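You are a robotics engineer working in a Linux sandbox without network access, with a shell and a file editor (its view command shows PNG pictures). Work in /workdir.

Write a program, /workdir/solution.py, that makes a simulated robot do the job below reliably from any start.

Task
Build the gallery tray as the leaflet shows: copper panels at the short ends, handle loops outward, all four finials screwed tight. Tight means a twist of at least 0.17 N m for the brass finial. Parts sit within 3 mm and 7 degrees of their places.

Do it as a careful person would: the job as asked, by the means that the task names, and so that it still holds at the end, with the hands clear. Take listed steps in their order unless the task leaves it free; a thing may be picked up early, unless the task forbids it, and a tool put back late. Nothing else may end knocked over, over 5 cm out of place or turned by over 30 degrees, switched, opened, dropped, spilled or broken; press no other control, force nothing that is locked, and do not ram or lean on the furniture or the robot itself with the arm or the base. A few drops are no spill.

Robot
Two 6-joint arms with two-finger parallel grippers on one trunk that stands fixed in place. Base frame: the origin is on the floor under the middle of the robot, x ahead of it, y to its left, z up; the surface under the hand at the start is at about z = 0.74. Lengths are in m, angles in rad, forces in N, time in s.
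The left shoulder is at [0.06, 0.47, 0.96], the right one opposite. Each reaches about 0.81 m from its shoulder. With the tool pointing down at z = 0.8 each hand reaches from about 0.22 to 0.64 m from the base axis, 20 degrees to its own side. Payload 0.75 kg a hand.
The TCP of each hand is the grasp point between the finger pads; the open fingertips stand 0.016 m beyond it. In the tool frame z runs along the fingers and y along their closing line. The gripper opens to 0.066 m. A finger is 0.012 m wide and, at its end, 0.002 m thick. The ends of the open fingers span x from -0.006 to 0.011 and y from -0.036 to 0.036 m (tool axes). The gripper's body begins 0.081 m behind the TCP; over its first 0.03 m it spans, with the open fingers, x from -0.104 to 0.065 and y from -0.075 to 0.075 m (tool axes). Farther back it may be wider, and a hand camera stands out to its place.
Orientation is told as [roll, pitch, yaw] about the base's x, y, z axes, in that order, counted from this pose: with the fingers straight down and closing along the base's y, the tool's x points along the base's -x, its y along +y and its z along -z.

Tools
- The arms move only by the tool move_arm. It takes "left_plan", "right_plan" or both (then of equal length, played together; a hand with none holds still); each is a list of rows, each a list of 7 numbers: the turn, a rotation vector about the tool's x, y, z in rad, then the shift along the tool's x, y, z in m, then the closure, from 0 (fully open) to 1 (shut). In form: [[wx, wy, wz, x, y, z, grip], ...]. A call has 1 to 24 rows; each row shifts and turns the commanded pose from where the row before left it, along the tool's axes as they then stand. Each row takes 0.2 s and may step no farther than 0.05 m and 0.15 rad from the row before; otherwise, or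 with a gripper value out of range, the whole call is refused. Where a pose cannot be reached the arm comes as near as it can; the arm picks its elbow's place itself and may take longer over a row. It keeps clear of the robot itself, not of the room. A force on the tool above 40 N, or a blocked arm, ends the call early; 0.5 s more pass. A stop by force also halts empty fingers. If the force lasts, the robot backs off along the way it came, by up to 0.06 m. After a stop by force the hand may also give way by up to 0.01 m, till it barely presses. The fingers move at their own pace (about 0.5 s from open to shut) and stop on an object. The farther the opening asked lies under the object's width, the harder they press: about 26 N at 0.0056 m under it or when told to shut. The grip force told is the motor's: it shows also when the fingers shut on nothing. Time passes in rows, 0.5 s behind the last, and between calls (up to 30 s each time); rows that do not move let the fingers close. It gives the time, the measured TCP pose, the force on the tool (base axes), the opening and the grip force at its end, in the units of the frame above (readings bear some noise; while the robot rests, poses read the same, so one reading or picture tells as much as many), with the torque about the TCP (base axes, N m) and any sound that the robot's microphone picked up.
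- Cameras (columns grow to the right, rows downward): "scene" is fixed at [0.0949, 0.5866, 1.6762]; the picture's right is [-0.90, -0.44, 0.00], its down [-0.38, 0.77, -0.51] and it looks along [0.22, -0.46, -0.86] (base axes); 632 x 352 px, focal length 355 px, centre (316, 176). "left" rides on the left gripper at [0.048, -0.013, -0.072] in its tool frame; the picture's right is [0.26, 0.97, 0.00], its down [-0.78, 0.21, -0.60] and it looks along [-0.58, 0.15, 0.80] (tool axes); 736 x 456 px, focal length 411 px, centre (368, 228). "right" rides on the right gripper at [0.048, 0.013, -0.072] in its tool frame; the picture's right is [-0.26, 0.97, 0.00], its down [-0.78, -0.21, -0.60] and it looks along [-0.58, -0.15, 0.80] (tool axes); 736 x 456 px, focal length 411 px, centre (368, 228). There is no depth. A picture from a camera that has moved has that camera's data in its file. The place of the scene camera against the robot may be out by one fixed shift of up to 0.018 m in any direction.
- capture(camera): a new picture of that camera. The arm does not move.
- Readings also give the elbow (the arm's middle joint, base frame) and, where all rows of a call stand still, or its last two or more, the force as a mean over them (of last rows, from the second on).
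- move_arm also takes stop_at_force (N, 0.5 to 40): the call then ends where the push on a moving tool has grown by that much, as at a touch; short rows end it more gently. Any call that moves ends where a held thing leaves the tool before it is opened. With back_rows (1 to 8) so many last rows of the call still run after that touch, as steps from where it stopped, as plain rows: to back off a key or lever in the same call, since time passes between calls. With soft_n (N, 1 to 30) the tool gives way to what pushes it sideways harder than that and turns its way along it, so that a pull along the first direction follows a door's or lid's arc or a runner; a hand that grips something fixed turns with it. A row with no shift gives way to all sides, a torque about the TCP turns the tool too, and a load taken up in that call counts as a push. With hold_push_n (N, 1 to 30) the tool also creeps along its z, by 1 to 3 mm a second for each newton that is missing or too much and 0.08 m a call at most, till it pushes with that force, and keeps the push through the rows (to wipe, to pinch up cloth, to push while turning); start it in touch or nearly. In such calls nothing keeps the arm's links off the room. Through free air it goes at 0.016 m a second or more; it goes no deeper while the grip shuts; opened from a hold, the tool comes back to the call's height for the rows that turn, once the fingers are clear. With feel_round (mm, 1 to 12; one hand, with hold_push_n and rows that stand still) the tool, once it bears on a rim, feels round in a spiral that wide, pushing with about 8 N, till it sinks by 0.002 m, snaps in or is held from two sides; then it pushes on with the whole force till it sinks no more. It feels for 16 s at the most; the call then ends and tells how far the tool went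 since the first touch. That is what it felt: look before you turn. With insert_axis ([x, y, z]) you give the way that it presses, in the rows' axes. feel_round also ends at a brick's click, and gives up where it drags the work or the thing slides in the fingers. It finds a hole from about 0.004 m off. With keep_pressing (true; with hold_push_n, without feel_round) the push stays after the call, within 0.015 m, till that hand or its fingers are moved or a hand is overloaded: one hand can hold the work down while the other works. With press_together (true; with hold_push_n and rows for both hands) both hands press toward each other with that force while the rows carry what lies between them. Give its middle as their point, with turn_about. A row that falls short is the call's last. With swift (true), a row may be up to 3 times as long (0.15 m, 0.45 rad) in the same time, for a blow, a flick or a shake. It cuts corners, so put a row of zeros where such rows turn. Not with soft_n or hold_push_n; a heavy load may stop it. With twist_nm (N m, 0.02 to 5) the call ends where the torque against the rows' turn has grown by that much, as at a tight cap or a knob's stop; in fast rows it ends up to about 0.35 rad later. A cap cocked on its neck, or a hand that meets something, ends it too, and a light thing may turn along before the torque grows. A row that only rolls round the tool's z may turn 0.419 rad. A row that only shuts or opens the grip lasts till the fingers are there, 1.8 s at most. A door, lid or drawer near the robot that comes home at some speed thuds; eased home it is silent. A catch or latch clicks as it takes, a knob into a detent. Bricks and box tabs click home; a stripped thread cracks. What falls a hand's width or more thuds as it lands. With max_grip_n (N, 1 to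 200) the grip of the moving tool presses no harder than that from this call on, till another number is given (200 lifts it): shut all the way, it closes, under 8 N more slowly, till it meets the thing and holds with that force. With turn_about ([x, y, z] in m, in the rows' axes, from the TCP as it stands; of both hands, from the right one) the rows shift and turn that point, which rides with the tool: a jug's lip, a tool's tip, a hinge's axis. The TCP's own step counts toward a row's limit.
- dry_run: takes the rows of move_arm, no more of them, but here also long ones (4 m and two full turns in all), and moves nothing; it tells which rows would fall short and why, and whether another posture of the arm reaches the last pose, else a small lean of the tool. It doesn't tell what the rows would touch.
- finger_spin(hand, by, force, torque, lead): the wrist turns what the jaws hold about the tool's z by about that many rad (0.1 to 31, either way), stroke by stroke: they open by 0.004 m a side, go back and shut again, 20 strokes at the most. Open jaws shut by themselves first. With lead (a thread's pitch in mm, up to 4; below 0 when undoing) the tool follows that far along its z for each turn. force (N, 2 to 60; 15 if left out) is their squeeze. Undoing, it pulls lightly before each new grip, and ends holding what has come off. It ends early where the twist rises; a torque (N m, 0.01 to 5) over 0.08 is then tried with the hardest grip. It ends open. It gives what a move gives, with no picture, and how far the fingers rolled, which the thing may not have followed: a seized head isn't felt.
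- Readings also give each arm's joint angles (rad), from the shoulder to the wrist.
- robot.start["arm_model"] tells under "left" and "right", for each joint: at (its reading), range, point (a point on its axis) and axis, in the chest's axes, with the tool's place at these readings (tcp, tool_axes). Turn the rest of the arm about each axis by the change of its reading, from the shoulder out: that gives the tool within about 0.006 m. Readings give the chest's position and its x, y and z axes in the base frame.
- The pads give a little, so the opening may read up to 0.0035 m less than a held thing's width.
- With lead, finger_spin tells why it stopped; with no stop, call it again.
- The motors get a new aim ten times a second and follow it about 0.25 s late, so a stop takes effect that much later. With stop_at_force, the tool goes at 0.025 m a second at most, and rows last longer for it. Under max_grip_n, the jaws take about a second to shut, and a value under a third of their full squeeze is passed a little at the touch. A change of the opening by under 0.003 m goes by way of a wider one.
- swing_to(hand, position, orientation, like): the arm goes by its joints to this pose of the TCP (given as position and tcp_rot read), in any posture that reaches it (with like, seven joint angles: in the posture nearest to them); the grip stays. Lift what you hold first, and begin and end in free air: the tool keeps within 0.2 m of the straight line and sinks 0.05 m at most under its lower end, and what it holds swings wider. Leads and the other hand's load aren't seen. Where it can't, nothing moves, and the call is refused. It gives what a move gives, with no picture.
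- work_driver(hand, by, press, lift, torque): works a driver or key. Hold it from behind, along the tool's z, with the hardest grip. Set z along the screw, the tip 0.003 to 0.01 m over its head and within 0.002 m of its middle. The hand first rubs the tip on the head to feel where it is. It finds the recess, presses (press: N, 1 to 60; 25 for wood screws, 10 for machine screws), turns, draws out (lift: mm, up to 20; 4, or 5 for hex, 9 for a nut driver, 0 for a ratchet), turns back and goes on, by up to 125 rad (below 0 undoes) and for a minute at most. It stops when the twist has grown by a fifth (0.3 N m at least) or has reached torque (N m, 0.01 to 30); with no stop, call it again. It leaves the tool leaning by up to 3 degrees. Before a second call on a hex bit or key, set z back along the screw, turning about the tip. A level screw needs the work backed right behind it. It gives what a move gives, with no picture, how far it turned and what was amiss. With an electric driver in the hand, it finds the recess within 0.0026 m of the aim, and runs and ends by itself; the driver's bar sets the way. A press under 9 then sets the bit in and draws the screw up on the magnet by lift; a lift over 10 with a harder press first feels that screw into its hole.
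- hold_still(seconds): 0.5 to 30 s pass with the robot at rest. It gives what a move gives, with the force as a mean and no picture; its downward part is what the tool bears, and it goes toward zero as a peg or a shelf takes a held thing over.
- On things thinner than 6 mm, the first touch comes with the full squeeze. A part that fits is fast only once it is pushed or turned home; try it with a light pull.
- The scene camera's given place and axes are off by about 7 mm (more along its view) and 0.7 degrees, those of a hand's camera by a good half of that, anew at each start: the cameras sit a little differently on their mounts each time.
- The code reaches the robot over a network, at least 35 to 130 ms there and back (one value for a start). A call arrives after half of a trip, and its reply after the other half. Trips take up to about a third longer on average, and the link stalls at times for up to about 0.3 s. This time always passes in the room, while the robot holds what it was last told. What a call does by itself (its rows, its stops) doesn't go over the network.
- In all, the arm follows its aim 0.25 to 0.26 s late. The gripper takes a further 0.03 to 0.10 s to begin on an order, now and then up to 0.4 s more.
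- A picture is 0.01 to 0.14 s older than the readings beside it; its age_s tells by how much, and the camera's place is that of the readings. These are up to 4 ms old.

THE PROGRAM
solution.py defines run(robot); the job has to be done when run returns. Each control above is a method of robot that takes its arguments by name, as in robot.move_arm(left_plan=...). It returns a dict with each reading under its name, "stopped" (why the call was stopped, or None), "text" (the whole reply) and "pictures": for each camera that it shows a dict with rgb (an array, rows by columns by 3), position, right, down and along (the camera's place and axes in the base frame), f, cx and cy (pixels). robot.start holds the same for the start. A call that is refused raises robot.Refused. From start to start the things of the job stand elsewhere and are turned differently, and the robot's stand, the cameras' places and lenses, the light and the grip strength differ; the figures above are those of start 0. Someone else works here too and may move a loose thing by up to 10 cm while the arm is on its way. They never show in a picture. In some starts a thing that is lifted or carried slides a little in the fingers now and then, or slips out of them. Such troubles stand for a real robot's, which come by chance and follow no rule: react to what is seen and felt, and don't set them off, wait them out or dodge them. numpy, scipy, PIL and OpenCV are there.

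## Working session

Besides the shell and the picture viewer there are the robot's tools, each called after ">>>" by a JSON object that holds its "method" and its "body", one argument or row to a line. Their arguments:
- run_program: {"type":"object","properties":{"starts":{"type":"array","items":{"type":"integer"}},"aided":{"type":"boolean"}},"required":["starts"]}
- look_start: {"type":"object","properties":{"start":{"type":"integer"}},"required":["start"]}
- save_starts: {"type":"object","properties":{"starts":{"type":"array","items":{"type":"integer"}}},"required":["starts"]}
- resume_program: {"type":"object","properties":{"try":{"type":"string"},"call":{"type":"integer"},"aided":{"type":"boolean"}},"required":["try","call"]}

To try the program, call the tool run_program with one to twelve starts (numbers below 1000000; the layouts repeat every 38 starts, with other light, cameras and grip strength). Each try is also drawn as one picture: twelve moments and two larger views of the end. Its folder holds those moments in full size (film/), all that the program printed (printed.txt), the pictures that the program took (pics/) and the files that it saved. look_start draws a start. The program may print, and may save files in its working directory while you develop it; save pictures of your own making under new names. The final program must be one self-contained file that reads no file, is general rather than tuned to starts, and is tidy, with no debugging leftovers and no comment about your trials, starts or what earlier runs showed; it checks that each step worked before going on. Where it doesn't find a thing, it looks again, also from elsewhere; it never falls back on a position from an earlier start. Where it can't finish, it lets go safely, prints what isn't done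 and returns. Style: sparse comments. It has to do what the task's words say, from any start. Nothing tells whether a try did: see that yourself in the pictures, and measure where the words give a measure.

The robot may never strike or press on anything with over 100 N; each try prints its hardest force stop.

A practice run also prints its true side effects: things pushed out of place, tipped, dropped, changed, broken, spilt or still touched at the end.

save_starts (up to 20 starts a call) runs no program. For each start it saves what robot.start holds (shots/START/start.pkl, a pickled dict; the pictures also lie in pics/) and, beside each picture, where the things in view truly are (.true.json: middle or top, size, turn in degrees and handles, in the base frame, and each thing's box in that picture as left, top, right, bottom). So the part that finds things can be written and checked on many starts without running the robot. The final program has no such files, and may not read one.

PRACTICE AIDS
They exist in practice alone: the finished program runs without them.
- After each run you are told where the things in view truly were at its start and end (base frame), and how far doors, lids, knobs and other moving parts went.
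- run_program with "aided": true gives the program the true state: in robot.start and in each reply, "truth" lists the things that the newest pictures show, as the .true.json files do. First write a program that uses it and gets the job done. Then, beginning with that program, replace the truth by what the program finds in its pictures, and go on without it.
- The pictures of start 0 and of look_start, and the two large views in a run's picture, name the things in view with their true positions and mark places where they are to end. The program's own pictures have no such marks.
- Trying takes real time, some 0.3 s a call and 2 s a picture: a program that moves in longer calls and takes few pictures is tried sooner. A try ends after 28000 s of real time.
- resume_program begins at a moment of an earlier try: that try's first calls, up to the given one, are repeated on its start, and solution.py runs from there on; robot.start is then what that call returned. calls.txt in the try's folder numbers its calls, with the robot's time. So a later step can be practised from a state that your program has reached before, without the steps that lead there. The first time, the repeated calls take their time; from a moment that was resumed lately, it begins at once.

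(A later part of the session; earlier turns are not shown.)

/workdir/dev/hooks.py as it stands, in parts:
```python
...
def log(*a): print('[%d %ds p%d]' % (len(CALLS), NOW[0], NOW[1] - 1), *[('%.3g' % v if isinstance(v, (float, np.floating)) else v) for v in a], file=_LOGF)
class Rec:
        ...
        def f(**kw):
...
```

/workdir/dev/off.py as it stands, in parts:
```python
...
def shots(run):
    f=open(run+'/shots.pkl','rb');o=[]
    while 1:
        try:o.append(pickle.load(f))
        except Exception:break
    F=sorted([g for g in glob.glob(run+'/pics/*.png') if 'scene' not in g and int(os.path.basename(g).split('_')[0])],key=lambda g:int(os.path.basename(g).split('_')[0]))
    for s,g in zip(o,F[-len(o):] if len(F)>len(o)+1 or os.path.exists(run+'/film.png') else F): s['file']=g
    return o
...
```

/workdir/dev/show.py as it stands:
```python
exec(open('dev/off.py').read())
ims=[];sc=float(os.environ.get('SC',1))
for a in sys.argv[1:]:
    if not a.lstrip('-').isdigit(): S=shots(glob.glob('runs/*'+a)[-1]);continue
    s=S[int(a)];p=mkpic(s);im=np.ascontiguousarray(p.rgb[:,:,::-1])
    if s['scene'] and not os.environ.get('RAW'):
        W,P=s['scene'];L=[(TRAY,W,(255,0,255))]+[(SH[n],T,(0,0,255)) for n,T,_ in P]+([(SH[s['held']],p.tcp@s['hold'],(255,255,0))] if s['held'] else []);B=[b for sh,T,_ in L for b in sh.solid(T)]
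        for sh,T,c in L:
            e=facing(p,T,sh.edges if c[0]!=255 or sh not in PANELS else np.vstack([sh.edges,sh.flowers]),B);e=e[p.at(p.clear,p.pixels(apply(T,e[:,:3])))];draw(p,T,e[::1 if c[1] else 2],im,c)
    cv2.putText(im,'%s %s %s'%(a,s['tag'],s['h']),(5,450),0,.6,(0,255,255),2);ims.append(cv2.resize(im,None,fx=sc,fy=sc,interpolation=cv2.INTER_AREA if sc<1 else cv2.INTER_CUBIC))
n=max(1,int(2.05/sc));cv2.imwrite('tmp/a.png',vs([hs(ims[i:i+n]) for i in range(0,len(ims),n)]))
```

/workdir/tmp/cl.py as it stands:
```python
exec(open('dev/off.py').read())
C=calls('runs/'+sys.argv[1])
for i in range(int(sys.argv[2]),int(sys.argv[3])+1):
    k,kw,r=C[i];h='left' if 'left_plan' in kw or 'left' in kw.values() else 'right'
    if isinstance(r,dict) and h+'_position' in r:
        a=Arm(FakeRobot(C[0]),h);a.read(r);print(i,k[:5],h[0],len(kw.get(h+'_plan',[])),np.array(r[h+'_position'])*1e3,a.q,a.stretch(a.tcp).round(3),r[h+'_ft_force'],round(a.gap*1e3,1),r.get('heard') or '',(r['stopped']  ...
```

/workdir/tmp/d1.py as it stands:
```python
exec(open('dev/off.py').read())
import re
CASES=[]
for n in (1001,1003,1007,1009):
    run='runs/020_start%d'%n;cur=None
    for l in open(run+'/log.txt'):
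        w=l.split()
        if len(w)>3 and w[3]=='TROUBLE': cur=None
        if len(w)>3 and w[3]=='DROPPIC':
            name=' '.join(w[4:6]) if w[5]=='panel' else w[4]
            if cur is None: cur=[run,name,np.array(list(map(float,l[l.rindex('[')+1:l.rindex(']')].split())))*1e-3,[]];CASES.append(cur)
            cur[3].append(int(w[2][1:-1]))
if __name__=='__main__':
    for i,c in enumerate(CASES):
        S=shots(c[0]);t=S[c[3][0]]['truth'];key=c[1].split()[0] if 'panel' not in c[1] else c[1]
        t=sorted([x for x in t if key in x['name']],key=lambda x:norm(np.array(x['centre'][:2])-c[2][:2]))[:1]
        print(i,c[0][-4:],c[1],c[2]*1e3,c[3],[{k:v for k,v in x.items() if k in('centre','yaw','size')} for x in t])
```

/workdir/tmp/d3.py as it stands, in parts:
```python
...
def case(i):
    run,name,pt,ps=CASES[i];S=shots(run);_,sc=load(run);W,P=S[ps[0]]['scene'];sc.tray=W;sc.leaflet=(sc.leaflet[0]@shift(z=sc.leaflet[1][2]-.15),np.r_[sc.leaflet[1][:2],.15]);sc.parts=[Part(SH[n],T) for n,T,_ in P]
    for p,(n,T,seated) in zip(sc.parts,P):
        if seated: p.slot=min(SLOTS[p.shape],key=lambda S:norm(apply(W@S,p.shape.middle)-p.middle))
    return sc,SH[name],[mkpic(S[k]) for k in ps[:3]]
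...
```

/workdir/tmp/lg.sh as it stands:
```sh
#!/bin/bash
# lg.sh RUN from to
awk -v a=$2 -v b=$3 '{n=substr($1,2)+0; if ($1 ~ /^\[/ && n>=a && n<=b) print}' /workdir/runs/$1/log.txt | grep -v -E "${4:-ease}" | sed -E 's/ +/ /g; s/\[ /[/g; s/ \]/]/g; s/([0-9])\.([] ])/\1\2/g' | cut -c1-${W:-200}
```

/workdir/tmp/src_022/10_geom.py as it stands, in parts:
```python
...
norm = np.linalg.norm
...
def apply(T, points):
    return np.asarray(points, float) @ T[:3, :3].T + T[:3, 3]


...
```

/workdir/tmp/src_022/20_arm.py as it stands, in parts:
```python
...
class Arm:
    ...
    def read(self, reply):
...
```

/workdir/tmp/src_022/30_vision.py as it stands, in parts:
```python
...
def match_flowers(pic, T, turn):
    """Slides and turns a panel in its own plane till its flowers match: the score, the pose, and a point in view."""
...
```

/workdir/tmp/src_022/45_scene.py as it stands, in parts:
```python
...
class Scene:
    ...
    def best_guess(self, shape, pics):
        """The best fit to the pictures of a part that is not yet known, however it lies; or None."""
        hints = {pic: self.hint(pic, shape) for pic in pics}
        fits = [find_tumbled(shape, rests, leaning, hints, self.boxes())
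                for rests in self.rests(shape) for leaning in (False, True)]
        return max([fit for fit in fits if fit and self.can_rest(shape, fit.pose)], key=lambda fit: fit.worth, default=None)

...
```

View /workdir/tmp/a.png

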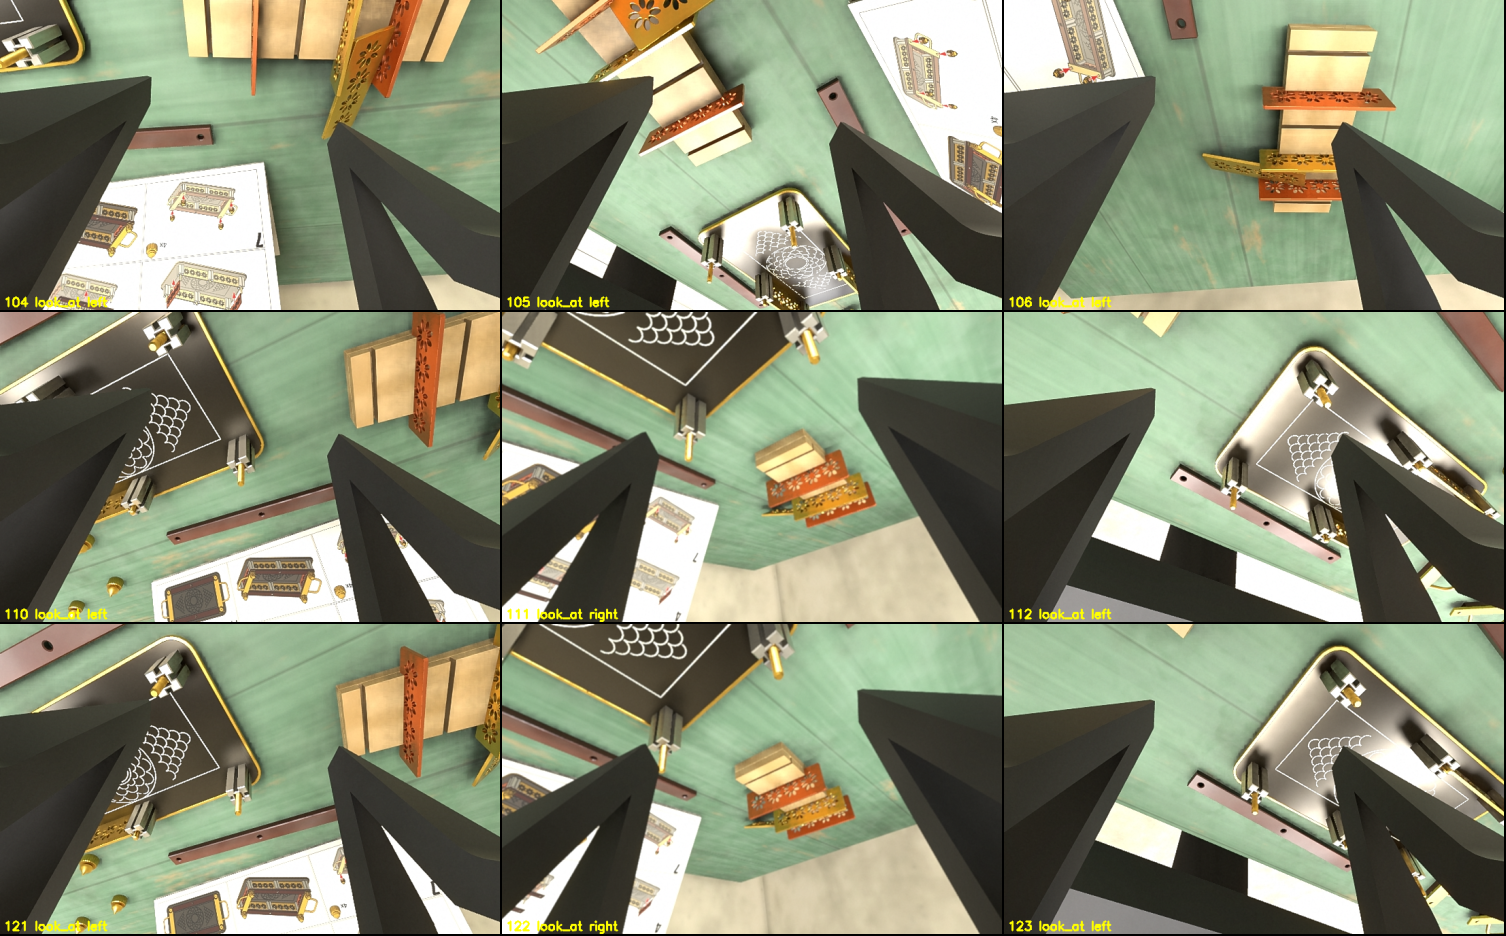

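```bash
cd /workdir && W=130 tmp/lg.sh 022_start1028 300 730 'ease|tray|reply|sink|load|thread|seated|pressed|guess| part |grasp|INSPECT|taken|dev drop'
```

```text
[312 519s p89] MOVE brass panel 4.93 left [529.9 357.5 771.3] [417 98.6 750.2] t0 x0 w3/21 RELAY
[323 534s p91] gap 2.2 [-0.2 1.2 2 -0.1 -0.3 -1.3]
[327 539s p92] DEVDROP brass panel [503.9 247.1 880.3]
[338 558s p96] found brass panel 88.6 0.654 [547.4 300.4 771.7] [0.6 8.5 5.3] 
[338 558s p96] MOVE brass panel 1.49 left [534.4 393 771.6] [541.6 87 750.1] t-20 x0 w3/21 
[348 574s p98] gap 2.2 [0.2 -0.9 6.5 -0.2 0.3 -1.3]
[352 579s p99] DEVDROP brass panel [552.3 350.8 879.9]
[363 598s p103] found brass panel 214 0.733 [536.4 392.8 771.4] [0 0 10] 
[363 598s p103] MOVE brass panel 1.64 left [514 285.5 771.4] [405.2 -25.6 750] t-10 x15 w3/21 
[373 616s p105] gap 2.2 [-0.2 -1.4 1.9 0.4 -1.4 -0.6]
[391 643s p110] MOVE brass panel 1.51 left [551.2 463.2 771.4] [541.7 86.7 749.7] t20 x-15 w3/21 
[401 657s p112] gap 2.2 [1.1 1.4 3.6 -0.4 -0.4 -0.6]
[405 661s p113] DEVDROP brass panel [562.4 409.5 883.9]
[416 681s p117] found brass panel 127 0.869 [549.3 446.1 768.3] [0 9.5 3] 
[416 681s p117] MOVE brass panel 0.106 left [536 392.7 771.4] [417.2 98.7 750.1] t0 x0 w3/21 
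[426 698s p119] gap 2.2 [-3.3 6.4 0.1 0.4 0.4 0.2]
[444 725s p124] PULL [-14.9 1.4 0] post 0.418 left
[453 737s p125] gap 19.5 [-0.4 2.8 4.4 -0.4 -0.2 0.1]
[454 737s p125] drag [2.2 0.5 -0.1] [0.4 0.5 0.3 0.5 -1.9 -2.5] [5.8 -6.2 -2.2]
[455 738s p125] drag [4.6 0.5 -0] [-1.5 -1.5 3.9 -0.3 -2.9 0.4] [9.1 -8 -2.6]
[456 739s p125] drag [5.9 1.8 0.8] [-5.5 -2.3 5.5 -0.9 3 0.8] [7.9 -7.4 -2.2]
[457 740s p125] drag [7.3 2.5 1.4] [-11.6 -0.4 3.2 -1.4 11.7 0.3] [10.9 -7.4 -3.9]
[458 741s p125] drag [5.9 4.6 2.8] [-18.8 -0.3 6.1 -3.3 15.1 -2.2] [11.6 -8.3 -1.6]
[459 741s p125] drag [7.5 4.8 3.1] [-25.9 3.5 4.5 -6.7 14.6 -2.8] [10.3 -4.8 -2.7]
[461 743s p125] pulled [-7.4 6.3 3.3] 7.28
[464 748s p126] MOVE brass panel 10.7 left [547.2 300.5 771.8] SLIDE [-0 -0 -10] [-0.9 5 57.2] [-8.4 -39.1 0]
[475 768s p128] slid [-3.6 -24.2 1.6] [-1.9 3.4 1.1]
[486 788s p132] gone copper panel [526.9 324.8 771.5]
[486 788s p132] found brass panel 111 0.68 [543.8 277.6 767.9] [0.1 9.5 3.2] 
[486 788s p132] found copper panel 178 0.828 [517.7 304 771.4] [0 0 10] 
[486 788s p132] MOVE brass panel 4.64 left [543.8 277.6 767.9] SLIDE [-0 -0 -10] [-64.2 10.8 49.8] [-33.7 -21.5 0]
[495 810s p133] slid [-25.3 -6.1 2.1] [7.6 1.5 1.1]
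[506 832s p137] found brass panel 147 0.88 [522.9 281.4 767.6] [0.1 9.6 2.9] 
[506 832s p137] MOVE brass panel 1.16 left [522.9 281.4 767.6] SLIDE [0 0 -10] [65.1 10.5 -12.5] [-33.9 -21.3 0]
[515 851s p138] slid [-28.3 -7.7 0.3] [6.5 0.9 0]
[526 873s p142] found brass panel 188 0.932 [505.2 280 767.5] [0 9.6 2.9] 
[526 873s p142] MOVE brass panel 5.46 left [505.2 280 767.5] SLIDE [3 4 -8.7] [-71.3 12.3 1.9] [31.8 -24.2 0]
[535 890s p143] slid [31.3 -25.1 6.2] [-10.4 4.4 13.7]
[546 911s p147] found brass panel 220 0.825 [547 279.8 767.3] [0 9.6 2.7] 
[546 911s p147] MOVE brass panel 10.9 left [547 279.8 767.3] [547.7 298.6 772.6] t0 x35 w39/49 EDGE
[556 927s p149] gap 0 [-1.2 6.3 -4.2 0.1 3.5 0.3]
[556 927s p149] TROUBLE the brass panel is not in the fingers
[567 947s p153] found brass panel 200 0.832 [548 284.6 767.3] [0 9.6 2.7] 
[567 947s p153] MOVE brass panel 13.4 left [548 284.6 767.3] [548.5 303.4 772.6] t0 x-35 w39/49 EDGE
[578 969s p155] gap 0 [5 -11.9 -10.5 0.1 -4.7 1]
[578 969s p155] TROUBLE the brass panel is not in the fingers
[589 992s p159] found brass panel 175 0.813 [549.7 288.3 767.3] [0 9.6 2.7] 
[589 992s p159] MOVE brass panel 20.6 left [549.7 288.3 767.3] [550 307 772.7] t0 x-35 w39/49 EDGE
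[600 1013s p161] gap 0 [1.4 -11.6 -2.9 0.5 -5 -0.2]
[600 1013s p161] TROUBLE the brass panel is not in the fingers
[611 1036s p165] found brass panel 179 0.84 [551.3 292.7 767.5] [0 9.6 2.7] 
[611 1036s p165] MOVE brass panel 7.67 left [551.3 292.7 767.5] SLIDE [0 -0 -10] [64.3 11.3 -10.2] [-28.2 -28.4 0]
[620 1056s p166] slid [-20.6 -12.9 1.2] [8.6 0.9 -0.9]
[631 1077s p170] found brass panel 172 0.825 [534.9 289.3 768.1] [0.1 9.6 3] 
[631 1077s p170] MOVE brass panel 7.77 left [534.9 289.3 768.1] SLIDE [-0 0 -10] [65.1 10.4 -12.6] [-29 -27.5 0]
[640 1094s p171] slid [-22.4 -13.6 0.7] [5.7 1.9 0.5]
[651 1118s p175] found brass panel 198 0.919 [522.3 283.5 767.8] [0 9.6 2.7] 
[651 1118s p175] MOVE brass panel 5.71 left [522.3 283.5 767.8] SLIDE [3.7 3.3 -8.7] [69.9 9.2 42.9] [26.6 -29.9 0]
[661 1141s p176] slid [30.7 -26.5 8.3] [-6.4 4.8 13.9]
[671 1161s p180] found brass panel 176 0.758 [554.8 273.8 767.5] [0 9.6 2.8] 
[671 1161s p180] MOVE brass panel 5.06 left [554.8 273.8 767.5] SLIDE [-0 -0 -10] [65.2 10.6 -12.3] [-24.8 -31.4 0]
[680 1178s p181] slid [-19.9 -17.6 0.5] [7.3 0 0.4]
[691 1198s p185] found brass panel 149 0.772 [540.4 264.8 767.7] [0.1 9.6 2.8] 
[691 1198s p185] MOVE brass panel 4.99 left [540.4 264.8 767.7] SLIDE [0 -0 -10] [64.7 -14.2 43.5] [-35.7 -18.1 0]
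[700 1218s p186] slid [-35.6 -17.3 -2.6] [4.6 -2.1 -1.7]
[721 1266s p194] found brass panel 57.4 0.506 [538.7 87.4 751.5] [0 10 0] 
[724 1275s p194] END {'brass panel': 2, 'copper panel': 2, 'rail': 2, 'handle': 2, 'finial': 4} 0 (274, 162)
```

```bash
cd /workdir && RAW=1 SC=0.68 python3 dev/show.py 022_start1028 94 96 116 131 146 149 184 188 189
```

```text
(no output)
```

View /workdir/tmp/a.png

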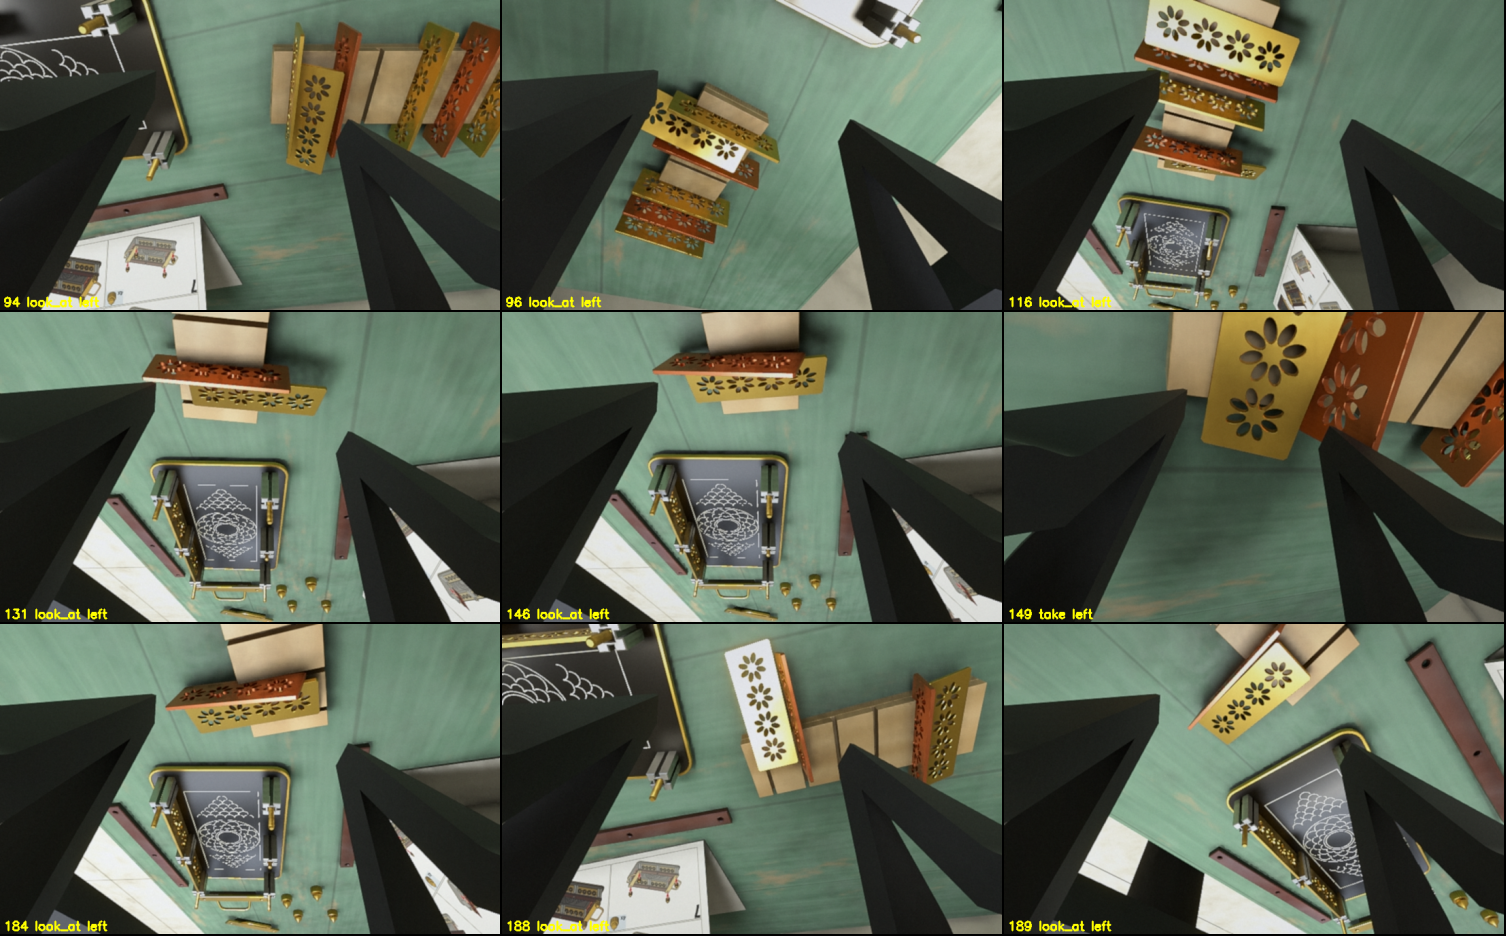

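```bash
cd /workdir && for r in 1032 1041; do echo == $r; grep -v -E 'ease|tray|reply|sink|load|thread|seated|pressed| part |grasp|INSPECT|taken|dev drop|stroke|tighten|  finial|drag| gap ' runs/022_start$r/log.txt | grep -A3 -E "DEVDROP|TROUBLE|SLIDE" | grep -v '^--' | sed -E 's/ +/ /g; s/\[ /[/g; s/ \]/]/g; s/([0-9])\.([] ])/\1\2/g; s/\.[0-9]([] ])/\1/g' | cut -c1-110; done; python3 - <<'E'
exec(open('dev/off.py').read())
S=shots('runs/022_start1028')
for k in (147,149,153): print([(t['name'][:3],t['centre'],t['size']) for t in S[k]['truth'] if 'panel' in t['name'] and .2<t['centre'][1]<.34])
E
```

```text
== 1032
[276 445s p80] DEVDROP post [332 -57 882]
[288 466s p84] found post 177 0.825 [262 -30 760] [0 0 10] 
[288 466s p84] MOVE post 0.357 right [262 -30 760] [437 -122 750] t0 x0 w20/36 
[314 506s p89] MOVE brass panel 1.54 left [439 419 771] [438 -60 750] t-30 x0 w3/21 
[407 629s p110] DEVDROP brass panel [415 212 879]
[419 652s p114] found brass panel 249 0.835 [430 252 781] [0 0 10] 
[419 652s p114] MOVE brass panel 0.292 left [430 252 781] [316 67 750] t-10 x15 w3/21 
[445 689s p120] MOVE copper panel 3.57 left [439 383 771] [377 3 750] t10 x0 w3/21 RELAY
[484 744s p128] DEVDROP copper panel [334 -118 878]
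[496 767s p132] found copper panel 154 0.628 [366 -101 773] [3 9 0] 
[496 767s p132] MOVE copper panel 7.03 right [366 -101 773] [364 -120 775] t-15 x20 w39/49 EDGE
[506 783s p134] MOVE copper panel 6 left [367 -101 773] [377 3 749] t0 x-30 w3/21 RELAY
[550 849s p142] DEVDROP copper panel [374 -119 881]
[564 879s p147] guess copper panel 49 [331 -165 751]
[572 898s p150] found copper panel 110 0.736 [331 -165 748] [0 9 1] 
[572 898s p150] MOVE copper panel 7.29 right [331 -165 748] [342 -181 745] t0 x-35 w39/49 EDGE
[627 985s p160] DEVDROP copper panel [376 -120 878]
[641 1014s p165] guess copper panel 55 [492 32 765]
[653 1047s p169] guess copper panel 41 [488 -13 785]
[663 1070s p173] guess copper panel 104 [338 -168 746]
[724 1175s p185] DEVDROP copper panel [333 -120 882]
[736 1197s p189] found copper panel 131 0.722 [379 -114 750] [0 10 0] 
[736 1197s p189] MOVE copper panel 16 right [379 -114 750] SLIDE [0 0 -10] [14 22 -6] [5 -39 0]
[745 1215s p190] slid [6 -38 -1] [3 3 -1]
[757 1239s p194] found copper panel 169 0.748 [379 -114 751] [0 10 0] 
[757 1239s p194] MOVE copper panel 9.07 right [379 -114 751] [369 -98 751] t0 x-20 w39/49 EDGE
[874 1408s p217] MOVE rail 4.98 left [217 79 744] SLIDE [-3 -2 -9] [0 -0 20] [45 -40 0]
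[883 1424s p218] slid [41 -43 3] [-3 3 4]
[887 1429s p219] MOVE rail 0.383 left [255 38 744] [314 4 790] t0 x-20 w22/36 
[911 1460s p224] MOVE handle 0.294 right [423 -381 751] [374 -121 790] t0 x0 w24/36 
[925 1481s p226] DEVDROP handle [429 -232 865]
[936 1500s p230] found handle 180 0.689 [424 -291 751] [0 0 10] 
[936 1500s p230] MOVE handle 0.199 right [424 -291 751] [374 -121 790] t0 x0 w24/36 
[960 1534s p235] MOVE handle 5.67 right [264 -246 750] [370 0 750] t0 x0 w24/36 RELAY
== 1041
[345 524s p96] DEVDROP brass panel [520 296 884]
[356 543s p100] found brass panel 79 0.705 [547 362 759] [2 9 2] 
[356 543s p100] MOVE brass panel 0.259 left [481 340 771] [353 10 750] t0 x-15 w3/21 
[382 580s p106] MOVE brass panel 10 left [547 362 759] [548 343 764] t0 x20 w39/49 EDGE
[392 595s p108] TROUBLE the brass panel is not in the fingers
[403 615s p112] found brass panel 247 0.861 [546 340 755] [2 9 0] 
[403 615s p112] MOVE brass panel 10 left [546 340 755] [544 321 755] t0 x20 w39/49 EDGE
[413 633s p114] MOVE brass panel 9.95 right [546 340 756] [421 66 750] t40 x-32 w3/11 RELAY
[460 703s p123] DEVDROP brass panel [487 123 821]
[473 725s p127] found brass panel 197 0.859 [489 120 769] [0 0 10] SEATED
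[473 725s p127] MOVE copper panel 1.88 left [479 416 771] [409 -57 750] t-30 x0 w3/21 
[500 768s p133] MOVE copper panel 0.127 left [475 308 771] [433 190 750] t0 x0 w3/21 
[515 789s p136] DEVDROP copper panel [432 190 880]
[527 811s p140] found copper panel 263 0.909 [440 202 769] [0 0 10] 
[527 811s p140] MOVE copper panel 0.122 left [440 202 769] [432 191 750] t0 x0 w3/21 
[547 839s p145] DEVDROP copper panel [429 191 819]
[560 863s p149] found copper panel 240 0.915 [428 191 769] [0 0 10] 
[560 863s p149] MOVE copper panel 0.123 left [428 191 769] [432 191 750] t0 x0 w3/21 
[586 898s p155] MOVE rail 0.442 left [289 134 744] [358 72 790] t0 x-20 w22/36 
[622 946s p162] DEVDROP rail [571 73 866]
[634 966s p166] found rail 257 0.743 [571 49 744] [0 0 10] 
[634 966s p166] MOVE rail 1.99 left [571 49 744] [483 61 790] t30 x-20 w22/36 
[658 1000s p171] MOVE handle 0.171 right [341 -176 750] [410 -57 790] t0 x0 w24/36 
[1084 1642s p236] DEVDROP finial [365 152 865]
[1098 1670s p241] guess finial 12 [461 108 759]
[1100 1673s p242] guess finial 10 [252 109 752]
[1102 1676s p243] guess finial 44 [252 109 752]
[1139 1752s p251] DEVDROP finial [302 151 863]
[1153 1783s p256] guess finial 8.33 [457 123 751]
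[1155 1785s p257] guess finial 20 [471 106 772]
[1158 1793s p258] guess finial 8.77 [437 119 772]
[('bra', [0.548, 0.281, 0.768], [0.112, 0.003, 0.039]), ('cop', [0.53, 0.303, 0.777], [0.112, 0.003, 0.039])]
[('bra', [0.548, 0.281, 0.768], [0.112, 0.003, 0.039]), ('cop', [0.53, 0.303, 0.777], [0.112, 0.003, 0.039])]
[('bra', [0.549, 0.285, 0.768], [0.112, 0.003, 0.039]), ('cop', [0.531, 0.307, 0.776], [0.112, 0.003, 0.039])]
```

```bash
cd /workdir && W=130 tmp/lg.sh 022_start1028 546 601 'ease|tray|INSPECT|TROUB|found' | cut -c1-120; W=130 tmp/lg.sh 022_start1041 382 440 'ease|tray|INSPECT|sink'; W=130 tmp/lg.sh 022_start1032 645 690 'ease|tray|sink'; W=130 tmp/lg.sh 022_start1041 1139 1190 'ease|tray|sink'
```

```text
[546 911s p147] part 72 0.947 0.935 [-0 0.3 276.7 2.5 -1.2 -0]
[546 911s p147] MOVE brass panel 10.9 left [547 279.8 767.3] [547.7 298.6 772.6] t0 x35 w39/49 EDGE
[548 919s p148] part 89 0.967 0.855 [0 0.4 -0.1 -0.8 -1 0.2]
[553 924s p149] part 54 0.871 0.92 [0 1.5 -0.4 0.1 0.1 -0.1]
[555 926s p149] at grasp [8.3 -11.1 8 -0 -5.1 -2.9] [0.3 -1.5 5.8]
[556 927s p149] gap 0 [-1.2 6.3 -4.2 0.1 3.5 0.3]
[567 947s p153] part 72 0.947 0.935 [-0 0 -3.5 -3.1 -4.6 -0]
[567 947s p153] MOVE brass panel 13.4 left [548 284.6 767.3] [548.5 303.4 772.6] t0 x-35 w39/49 EDGE
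[570 959s p154] part 76 0.655 0.952 [-0 1.8 0.5 -0.2 0.4 0.4]
[575 965s p155] part 92 0.667 0.955 [-0 2.1 0.6 0.1 -0.5 -0.3]
[577 968s p155] at grasp [-2.8 11.4 15.7 -0.5 5.1 -3.5] [0.1 -2.5 12.4]
[578 969s p155] gap 0 [5 -11.9 -10.5 0.1 -4.7 1]
[589 992s p159] part 76 0.95 0.94 [-0 -0 7.9 -6.2 -2.7 -0]
[589 992s p159] MOVE brass panel 20.6 left [549.7 288.3 767.3] [550 307 772.7] t0 x-35 w39/49 EDGE
[592 1003s p160] part 75 0.708 0.952 [-0 1 0.3 0.2 0.3 0.3]
[597 1009s p161] part 101 0.732 0.955 [0 0.3 0.1 0.1 -1.1 -0.3]
[599 1012s p161] at grasp [-3.2 13.2 9.5 0.1 4.8 -2.9] [1.2 -3.4 11.8]
[600 1013s p161] gap 0 [1.4 -11.6 -2.9 0.5 -5 -0.2]
[382 580s p106] part 97 0.829 0.949 [0 -0 7.4 3.2 -0.3 0]
[382 580s p106] MOVE brass panel 10.5 left [547.6 362.4 759.4] [548.8 343.5 764.1] t0 x20 w39/49 EDGE
[384 586s p107] part 75 0.547 0.769 [9.9 38.3 9.8 -2.5 0.1 -3.3]
[389 591s p108] part 36 0.439 0.841 [-0.4 -1.5 -0.4 -0.1 -0.1 0.5]
[391 594s p108] at grasp [-0.8 1 0.1 -0.2 0.7 3.5] [-3.3 0.7 0.4]
[392 595s p108] gap 0 [-5.1 5.3 1 2.1 0.1 -2.1]
[392 595s p108] TROUBLE the brass panel is not in the fingers
[403 615s p112] found brass panel 247 0.861 [546.5 340.5 755] [2.5 9.7 0.2] 
[403 615s p112] MOVE brass panel 10.8 left [546.5 340.5 755] [544.8 321.1 755.5] t0 x20 w39/49 EDGE
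[405 624s p113] part 94 0.94 0.94 [-0.2 -0.6 -0 -0.7 -0.7 0.1]
[410 629s p114] part 79 0.963 0.935 [0.1 0.3 0 0.1 -0.3 0.2]
[412 632s p114] at grasp [0.5 -0.1 -1.2 0.7 0.8 3.9] [-1.5 0.6 0.5]
[413 633s p114] gap 38.9 [0.1 -1.7 3.3 -0.3 -1 -5]
[413 633s p114] MOVE brass panel 9.95 right [546.2 340.9 756.1] [421.2 66.9 750.2] t40 x-32 w3/11 RELAY
[416 640s p115] load 59 59 0.937 [-12.6 -3.2 -6.9 0.6 -0.1 -0.1] 5.82
[424 650s p116] gap 2.4 [5.2 -3 -4.4 0.1 -1.1 -0.9]
[429 659s p117] load 0.239 [-0 45 -0 -1.3 0 -1]
[432 661s p118] load 0.427 [-0 0 0 -0.4 0 0.8]
[434 667s p118] thread 40 -8.18 [-1.1 0.5] [0.3 -0.4 -0.1]
[437 671s p118] seated 0.67 [-1.6 -0.2] [-2.7 -4.3 3.4]
[438 672s p118] MOVE brass panel 0.0959 left [421 67.1 769.8] [488.9 123.7 750.3] t0 x0 w3/21 
[650 1036s p168] part 173 0.779 0.972 [0 -0 1.3 -0.1 0 0.5]
[653 1047s p169] guess copper panel 41.2 [488.7 -13.6 785.7]
[653 1047s p169] INSPECT [488.7 -13.6 760]
[661 1064s p172] part 145 0.647 0.97 [0 0 -2.3 -0.3 -0.3 -0.2]
[663 1070s p173] guess copper panel 104 [338.3 -168.7 746]
[663 1070s p173] INSPECT [338.3 -168.7 760]
[671 1090s p176] part 70 0.729 0.963 [0 0 0 -0.2 -0.1 -0.1]
[671 1090s p176] found copper panel 112 0.724 [336.8 -169.1 747.7] [0.7 9.9 1.1] 
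[671 1090s p176] MOVE copper panel 7.25 right [336.8 -169.1 747.7] [325.1 -153.6 749.9] t0 x-35 w39/49 EDGE
[673 1098s p177] part 133 0.964 0.955 [-0.1 0.7 -0.1 0.3 0.1 0.2]
[678 1103s p178] part 126 0.913 0.955 [-0 0.3 -0 -0.1 -0.4 -0.1]
[680 1105s p178] at grasp [-2.2 -0.7 0.3 -1.3 0.2 1.3] [-3.1 -4.1 7.6]
[681 1106s p178] gap 38.6 [2.1 7.3 4.4 2.4 0.2 -1.6]
[681 1106s p178] MOVE copper panel 6.66 left [336.9 -168.9 748] [377.5 3.6 749.9] t-10 x15 w3/21 RELAY
[684 1112s p179] load 99 99 0.818 [7.8 -5.7 -6.9 -0 0.3 -0.1] 2.24
[1139 1752s p251] DEVDROP finial [302 151.5 863.4]
[1139 1752s p251] TROUBLE dev drop
[1143 1757s p252] INSPECT [292.2 146.5 760]
[1153 1783s p256] guess finial 8.33 [457.7 123.7 751]
[1155 1785s p257] guess finial 20.3 [471.4 106 772.5]
[1158 1793s p258] guess finial 8.77 [437.7 119.7 772.3]
[1161 1800s p259] guess finial 13.6 [350.6 161.3 770.4]
[1163 1803s p260] guess finial
[1165 1806s p261] guess finial 10.1 [478.6 184.8 782.3]
[1167 1810s p262] guess finial 28.7 [264.4 -43.9 752]
[1167 1810s p262] INSPECT [264.4 -43.9 760]
[1175 1828s p265] found finial 60 0.509 [264.1 -44.2 752] [10 0 0] 
[1175 1828s p265] MOVE finial 12.9 right [264.1 -44.2 752] [280 0 752] t90 x0 w23/29 RELAY
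[1178 1845s p266] part 72 0.673 0.963 [19.1 0 0 -0 0.2 -0.2]
[1183 1849s p267] part 47 0.5 0.963 [-41.7 -0.1 -0 -0.1 -0.2 -0.7]
[1185 1852s p267] at grasp [1.6 -1.9 -2.3 0.3 0.1 0.3] [0.2 0.1 1.2]
[1186 1853s p267] gap 21.6 [-1.6 -0.1 2.3 -0.4 -0.1 -0.5]
[1189 1858s p268] load 38 48 0.762 [-1.5 35.1 27.2 -0 0 -0.5] 6.49
[1190 1863s p268] seated 0.711 [-0.9 0.3] [-0.8 -2.3 7.3]
```

```bash
cd /workdir && export OMP_NUM_THREADS=1 && cat > tmp/d5.py <<'E'
import sys
ARGS=sys.argv[1:];sys.argv=['x']
exec(open('tmp/d3.py').read())
import re
NT={'post':'post','rail':'rail','handle':'handle','finial':'finial','brass panel':'brass panel','copper panel':'copper panel'}
def more(prefix):
  for run in sorted(glob.glob('runs/%s*'%prefix)):
    name=None
    for l in open(run+'/log.txt'):
        w=l.split()
        if len(w)>3 and w[3]=='MOVE': name=' '.join(w[4:6]) if w[5]=='panel' else w[4]
        if len(w)>3 and w[3]=='INSPECT' and name: k=int(w[2][1:-1]);CASES.append([run,name,None,[k+1,k+2,k+3]])
more('022')
def truth_err(i,sh,T):
    S=shots(CASES[i][0]);P=[t['centre'] for k in CASES[i][3] for t in S[k]['truth'] or [] if NT[sh.name] in t['name']]
    return min([norm(apply(T,sh.middle)-p) for p in P]+[.999])*1e3
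E
cat > tmp/d6.py <<'E'
exec(open('tmp/d5.py').read())
I=[i for i,c in enumerate(CASES) if 'panel' in c[1]]
for i in I[int(ARGS[0])::2]:
    sc,sh,pics=case(i);f=sc.best_guess(sh,pics)
    if not f: print(i,'none');continue
    print(i,CASES[i][0][-4:],'w%d'%f.worth,'err%d'%truth_err(i,sh,f.pose),[int(match_flowers(p,f.pose,0)[0]*100) for p in pics],flush=True)
E
(python3 tmp/d6.py 0 > tmp/m1.txt 2>&1 &  python3 tmp/d6.py 1 > tmp/m2.txt 2>&1; wait); cat tmp/m1.txt tmp/m2.txt | sort -n | tr -d , | paste - - - | cut -c1-260
```

```text
0 1001 w193 err2 [30 32 8]	1 1001 w228 err1 [5 25 29]	2 1001 w179 err2 [61 54 63]
3 1001 w227 err2 [7 28 35]	10 1003 w264 err3 [11 35 33]	11 1003 w174 err4 [61 66 57]
12 1003 w238 err3 [5 31 34]	20 1007 w158 err2 [53 52 50]	21 1007 w236 err2 [16 18 17]
22 1007 w219 err2 [71 63 63]	23 1007 w182 err3 [12 28 26]	30 1009 w161 err3 [33 51 22]
31 1009 w127 err3 [63 60 62]	32 1009 w203 err4 [43 45 31]	33 1009 w242 err4 [59 52 52]
41 art1 w181 err1 [34 46]	42 rt13 w75 err3 [49 36]	44 rt20 w179 err8 [49 46]
58 1028 w51 err2 [34 20 25]	59 1028 w210 err1 [26 30 20]	60 1028 w88 err2 [56 56 47]
61 1028 w42 err8 [39 22 33]	62 1028 w150 err1 [49 68 42]	63 1028 w30 err4 [42 40 33]
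64 1028 w207 err1 [59 59 25]	65 1028 w192 err1 [57 54 22]	66 1028 w169 err1 [60 57 22]
67 1028 w152 err1 [60 57 19]	68 1028 w191 err1 [62 56 27]	69 1028 w165 err1 [62 70 22]
70 1028 w155 err1 [63 58 40]	71 1028 w20 err4 [48 30 25]	72 1028 w91 err1 [65 58 66]
73 1028 w59 err127 [7 9 10]	75 1032 w251 err8 [41 52 33]	76 1032 w154 err5 [54 57 65]
77 1032 w67 err4 [60 53 62]	78 1032 w104 err4 [63 58 68]	79 1032 w68 err4 [59 54 65]
80 1032 w40 err58 [9 0 8]	81 1032 w12 err9 [0 47 0]	82 1032 w117 err4 [60 58 67]
83 1032 w146 err4 [69 70 53]	84 1032 w150 err4 [57 69 65]	86 1039 w54 err3 [39 50 19]
87 1039 w88 err99 [5 9 6]	88 1039 w99 err194 [7 7 10]	89 1039 w102 err199 [6 4 9]
90 1039 w42 err34 [0 4 0]	91 1039 w140 err115 [7 9 6]	92 1039 w97 err198 [6 6 9]
93 1039 w67 err198 [5 9 8]	94 1039 w86 err115 [10 9 7]	95 1039 w52 err23 [11 7 13]
96 1039 w107 err117 [5 8 6]	97 1039 w61 err116 [9 12 8]	98 1039 w94 err115 [6 9 8]
99 1041 w91 err4 [63 54 65]	100 1041 w242 err4 [68 71 69]	101 1041 w196 err2 [35 44 8]
102 1041 w262 err3 [6 32 49]	103 1041 w237 err5 [8 47 44]	
```

```bash
cd /workdir && W=130 tmp/lg.sh 022_start119 132 143 'ease|tray|INSPECT'; W=130 tmp/lg.sh 022_start139 735 800 'ease|tray|INSPECT|sink'; W=130 tmp/lg.sh 022_start150 486 504 'ease|tray|sink'; grep -h "SLIDE\|slid \|pressed" runs/022_start122/log.txt | cut -c1-150
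```

```text
[132 232s p53] part 88 0.863 0.92 [0 0 -19 -0 -0.1 -0]
[132 232s p53] MOVE post 0.773 left [449.3 339 760] [540.3 127.1 749.9] t10 x0 w20/36 
[134 235s p54] part 68 0.613 0.92 [-0 -0 -21.1 -0.2 -0.3 -0.1]
[139 239s p55] part 81 0.73 0.92 [-0 0 11.9 0.6 0.1 -0.7]
[141 242s p55] at grasp [-0.8 1.9 -1.4 -0.4 -0.8 -0.5] [0.6 -0.3 1.3]
[142 243s p55] gap 19.5 [0.8 -1.9 1.4 0.2 1.1 0.2]
[143 246s p55] TROUBLE the post is not in the fingers
[737 1099s p165] part 69 0.616 0.958 [0 0 -0.1 -0.1 -0.2 -0]
[737 1099s p165] MOVE rail 5.9 left [642.6 146 744.1] SLIDE [4.1 -4.1 -8.2] [1.9 1.6 20.4] [-45 40 0]
[739 1106s p166] part 180 0.804 0.972 [-0 -0 1.6 -0.1 -0.5 -0]
[745 1113s p166] pressed [3.2 -0.6 4.2] [-4.9 2.7 4.8]
[746 1116s p166] slid [-42.6 36.6 3.8] [4.9 -1.9 0]
[750 1122s p167] part 180 0.8 0.972 [0 -0 -39.2 -0.7 -1.1 0.1]
[750 1122s p167] MOVE rail 1.85 left [598.5 182.6 744.2] [541.2 43.3 790.4] t-30 x20 w22/36 
[752 1128s p168] part 71 0.563 0.96 [0 -0 -1.3 -0 0.7 -0.2]
[757 1134s p169] part 61 0.884 0.935 [-0 -0 -1.2 -0 0 0.5]
[759 1136s p169] at grasp [-3.7 0.9 5.1 2 -0.6 -0.5] [-4.3 1.2 1]
[760 1137s p169] gap 20.9 [-10.1 -5.7 -5 -2.8 3.5 0.1]
[762 1141s p169] TROUBLE the rail is not in the fingers
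[773 1163s p173] found rail 154 0.725 [584.8 64.1 744.4] [0 0 10] 
[773 1163s p173] MOVE rail 6.27 left [584.8 64.1 744.4] SLIDE [1.1 -4.1 -9.1] [124.3 -0.2 20.5] [15 120 0]
[775 1168s p174] part 174 0.78 0.97 [-0 0 0.4 0.2 -0.7 -0.3]
[781 1176s p174] pressed [-0 0.1 4.1] [-3.3 1.6 6.2]
[783 1182s p174] slid [14.6 116.1 4.4] [2.5 -0.3 -0.1]
[787 1187s p175] part 106 0.639 0.966 [0 -0.1 -61.1 -0.9 8.9 -0.1]
[787 1187s p175] MOVE rail 1.91 left [591.2 179.2 744.1] [540.9 43.3 790.3] t-30 x20 w22/36 
[789 1192s p176] part 79 0.699 0.816 [0 -0 -0.8 -0.1 0.5 -0.3]
[794 1198s p177] part 62 0.873 0.654 [0 -0 -1.3 0.2 0.3 0.2]
[796 1201s p177] at grasp [-2.6 -0.7 1.2 -0.1 1.4 0.6] [-4.8 1.1 1.8]
[797 1202s p177] gap 20.7 [0.1 0.5 -2.1 -0 -0.5 -0.7]
[800 1206s p178] load 25 39 0.75 [1.8 23 -2.2 0.3 0.1 1] 12.2
[486 756s p126] slid [-31.1 115.2 -1.5] [2.9 -2 -0.7]
[490 762s p127] part 51 0.227 0 [-0 -0 -15 -6.7 -6.4 0]
[492 766s p128] part 35 0.198 0 [0 -0 9.9 -8.6 -22.8 0]
[492 766s p128] TROUBLE a rail is not where it should be
[494 770s p129] INSPECT [562.1 122.4 760]
[502 787s p132] found rail 128 0.766 [537.9 -49.4 744.5] [0 0 10] 
[502 787s p132] MOVE rail 1.54 right [537.9 -49.4 744.5] [445.2 39.1 790.4] t30 x-20 w22/36 
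[534 822s p135] MOVE rail 11.1 right [221.4  66.6 744.9] SLIDE [-3.7  2.1 -9.1] [-0.5 -0.6 20.5] [15.  0.  0.]
[543 840s p136]     pressed [0.4 0.1 3.9] [-1.7 -6.2  9.2]
[544 841s p136]     slid [9.1 3.  3.6] [-2.9 -4.8  2.8]
[569 875s p139] MOVE rail 7.96 left [229.1  68.5 744.6] SLIDE [-3.7 -2.1 -9.1] [ 0.2 -0.7 20.5] [15. 80.  0.]
[577 888s p140]     pressed [-0.8  0.   4.3] [-1.8  6.2 13.5]
[578 892s p140]     slid [16.  78.1  3.6] [ 2.6 -3.1  0.5]
```

```bash
cd /workdir && python3 tmp/cl.py 022_start119 141 145; python3 tmp/cl.py 022_start139 759 763;  W=130 tmp/lg.sh 022_start150 474 486 'tray|sink'; python3 - <<'E'
exec(open('dev/off.py').read())
S=shots('runs/022_start150')
for k in (124,125,126,127,128): print(k,[(t['centre']) for t in S[k]['truth'] if 'rail' in t['name']])
E
```

```text
141 move_ l 5 [448.2 341.3 777.1] [-0.28  0.46  1.98 -0.15  0.57  0.56] 0.381 [0.6, -0.3, 1.3] 35.9  
142 move_ l 1 [447.9 341.2 776.8] [-0.28  0.46  1.98 -0.15  0.57  0.56] 0.381 [1.1, -0.8, 6.1] 19.5  
143 move_ l 9 [449.1 340.4 885. ] [-0.28  0.22  1.9  -0.11  0.88  0.5 ] 0.4 [-0.5, -0.3, -2.0] 0.0  
144 move_ l 1 [448.8 340.2 886.2] [-0.28  0.22  1.9  -0.11  0.88  0.51] 0.4 [-0.5, 0.1, -1.5] 35.9  
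145 move_ l 9 [401.4  68.  940.1] [-0.87  0.52  1.23 -0.    1.23 -0.04] 0.526 [-3.3, 2.7, -1.1] 65.9  
759 move_ l 3 [600.7 206.9 758.2] [-0.3   1.03  1.   -0.59  0.99 -1.55] 0.558 [-4.3, 1.2, 1.0] 35.9  
760 move_ l 1 [603.6 206.1 758.4] [-0.3   1.03  0.99 -0.59  0.98 -1.54] 0.558 [0.0, -1.1, 0.5] 20.9  
761 move_ l 9 [600.4 207.6 861.3] [-0.3   0.86  0.96 -0.52  1.16 -1.68] 0.562 [-0.4, -0.2, -2.4] 20.9  
762 move_ l 5 [542.1  61.7 864.9] [-0.57  0.91  0.87 -0.49  1.08 -1.91] 0.572 [-4.2, 2.5, 0.1] 0.0  
763 move_ l 1 [542.2  61.8 864.7] [-0.57  0.91  0.87 -0.49  1.08 -1.91] 0.572 [-4.2, 3.2, 0.2] 35.9  
[476 736s p125] part 74 0.661 0.96 [-0 -0 2.4 -0.1 0.2 -0.1]
[476 736s p125] MOVE rail 5.67 left [593.6 6.5 744.3] SLIDE [3 -3 -9.1] [124.5 -0.5 20.5] [-30 120 0]
[478 742s p126] part 131 0.598 0.972 [0 0 0.5 -0.2 0.3 0.3]
[481 747s p126] ease [0.2 1.2 1.1] [1.8 -3.8 3.7 0.3 0 5.2] [-0.7 0.7 -3.1 1.1 0.1 -2.1]
[482 748s p126] ease [0.7 0.2 1.1] [1.6 -3.3 4.7 -5.3 -7.2 7.4] [-1.3 1.9 -4.8 3 2.6 -4.7]
[483 749s p126] ease [0.3 -0 1.2] [1 -3.5 4.3 -4.9 -4.8 4.4] [-1.6 3.1 -6.3 4.7 4.3 -6.3]
[484 750s p126] pressed [0.1 -0.9 1.1] [-4 1.8 0]
[486 756s p126] slid [-31.1 115.2 -1.5] [2.9 -2 -0.7]
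124 [[0.323, 0.031, 0.832], [0.597, 0.005, 0.744]]
125 [[0.324, 0.032, 0.794], [0.597, 0.005, 0.744]]
126 [[0.324, 0.032, 0.794], [0.597, 0.005, 0.744]]
127 [[0.324, 0.032, 0.794], [0.541, -0.051, 0.744]]
128 [[0.324, 0.032, 0.794], [0.541, -0.051, 0.744]]
```

```bash
cd /workdir && cat > tmp/f3.py <<'E'
import glob,re,sys
import numpy as np
np.set_printoptions(precision=1,suppress=True,linewidth=200)
V=lambda l,k=-1:np.array(list(map(float,re.findall(r'\[([^\]]*)\]',l)[k].split())))
R=[];G=[];K=[]
for run in sorted(glob.glob('runs/02[02]_*')):
    L=open(run+'/log.txt').read().split('\n');sh=None;g=None
    for i,l in enumerate(L):
        w=l.split()
        if len(w)<4: continue
        if w[3]=='MOVE': sh=w[4];t0=' t0 ' in l;g=None
        if w[3]=='PULL': sh=None
        if w[3]=='gap' and sh=='finial' and t0: g=V(l)
        if w[3]=='load' and g is not None: R.append((g[3],V(l)[3]));g=None
        if w[3]=='stroke': G.append(float(l.split(']')[2].split()[0]))
        if w[3]=='sink' and w[4]=='24' and sh in('brass','copper'): K.append((float(w[5]),any('seated' in x for x in L[i:i+5])))
R=np.array(sorted(R));print(R.T);print(np.sort(G)[:20],len(G));K=np.array(K);print(np.sort(K[K[:,1]>0,0])[-12:],np.sort(K[K[:,1]==0,0]))
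E
python3 tmp/f3.py
```

```text
[[-2.5 -2.1 -2.  -1.8 -1.8 -1.8 -1.7 -1.7 -1.5 -1.3 -1.3 -1.2 -1.2 -1.2 -1.2 -1.1 -1.  -1.  -1.  -0.9 -0.8 -0.8 -0.8 -0.6 -0.6 -0.5 -0.5 -0.5 -0.4 -0.4 -0.4 -0.4 -0.3 -0.3 -0.2 -0.2  0.  -0.   0.1
   0.1  0.3  0.4  0.7  0.7  0.8  1.6  1.8  1.8]
 [-0.3 -0.6 -0.3 -2.8 -1.2 -0.1 -1.   0.6 -3.1 -1.4 -0.1 -3.5 -1.2 -1.   0.2 -0.3 -3.7 -2.5  0.6 -1.1 -0.1 -0.1  0.2 -0.3 -0.1 -0.4 -0.3  0.5 -0.8 -0.2 -0.1  0.1  0.   0.3 -1.8  0.4 -0.5  0.1 -0.5
   0.2 -1.1 -0.  -0.9 -0.4 -1.3 -0.3 -1.2 -0.2]]
[ 0.   7.3 10.6 13.2 16.8 17.  21.7 21.7 21.7 21.8 21.8 21.8 21.8 21.8 21.8 21.8 21.8 21.8 21.8 21.8] 428
[25.  25.  25.1 25.1 25.1 25.1 25.1 25.2 25.2 25.3 25.8 26.9] [22.1 22.9 23.1 23.2 23.2 23.3 23.4 23.5 23.9 24.1 24.4 24.6 24.7 24.8 25.4 26.1 26.1 26.2 26.2 26.3 26.3 26.4 26.4 26.6 26.9 27.1 27.6 27.9 29.4 29.4 29.5 29.6 29.9 31.5]
```

```bash
cd /workdir && grep -E "stroke" runs/02[02]_*/log.txt | awk -F']' '{split($3,a," "); if (a[1]+0<20) print}' | cut -c6-150; grep -c "SCREW" runs/022_*/log.txt | tr '\n' ' '
```

```text
020_start1003/log.txt:[580 900s p151]     stroke -2.2 0.044 [ 0.7  2.6 -0.1] 7.3 [13.9 -7.9 26. ]
022_start1041/log.txt:[999 1516s p224]     stroke -0.937 -0.0265 [-1.2 -0.2 -1.4] 10.6 [-7.  -6.3 27.1]
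022_start119/log.txt:[918 1424s p197]     stroke 1.73 -0.0295 [ 2.2 -0.9  0.4] 13.2 [ 6.2 11.3 23.2]
022_start119/log.txt:[928 1439s p198]     stroke 2.84 0.0287 [1.9 0.2 1.7] 0 [ 9.1 13.5 18.3]
022_start122/log.txt:[1045 1646s p216]     stroke -0.865 -0.00861 [-4.3  4.2  0.6] 17 [-8.2 -1.  24. ]
022_start128/log.txt:[858 1340s p188]     stroke -1.19 -0.0131 [-2.9  2.1 -0.2] 16.8 [-9.5 -4.8 21.1]
runs/022_start1028/log.txt:0 runs/022_start1032/log.txt:0 runs/022_start1039/log.txt:0 runs/022_start1041/log.txt:0 runs/022_start115/log.txt:0 runs/022_start117/log.txt:0 runs/022_start119/log.txt:0 runs/022_start122/log.txt:0 runs/022_start128/log.txt:0 runs/022_start136/log.txt:0 runs/022_start139/log.txt:0 runs/022_start150/log.txt:0 
```

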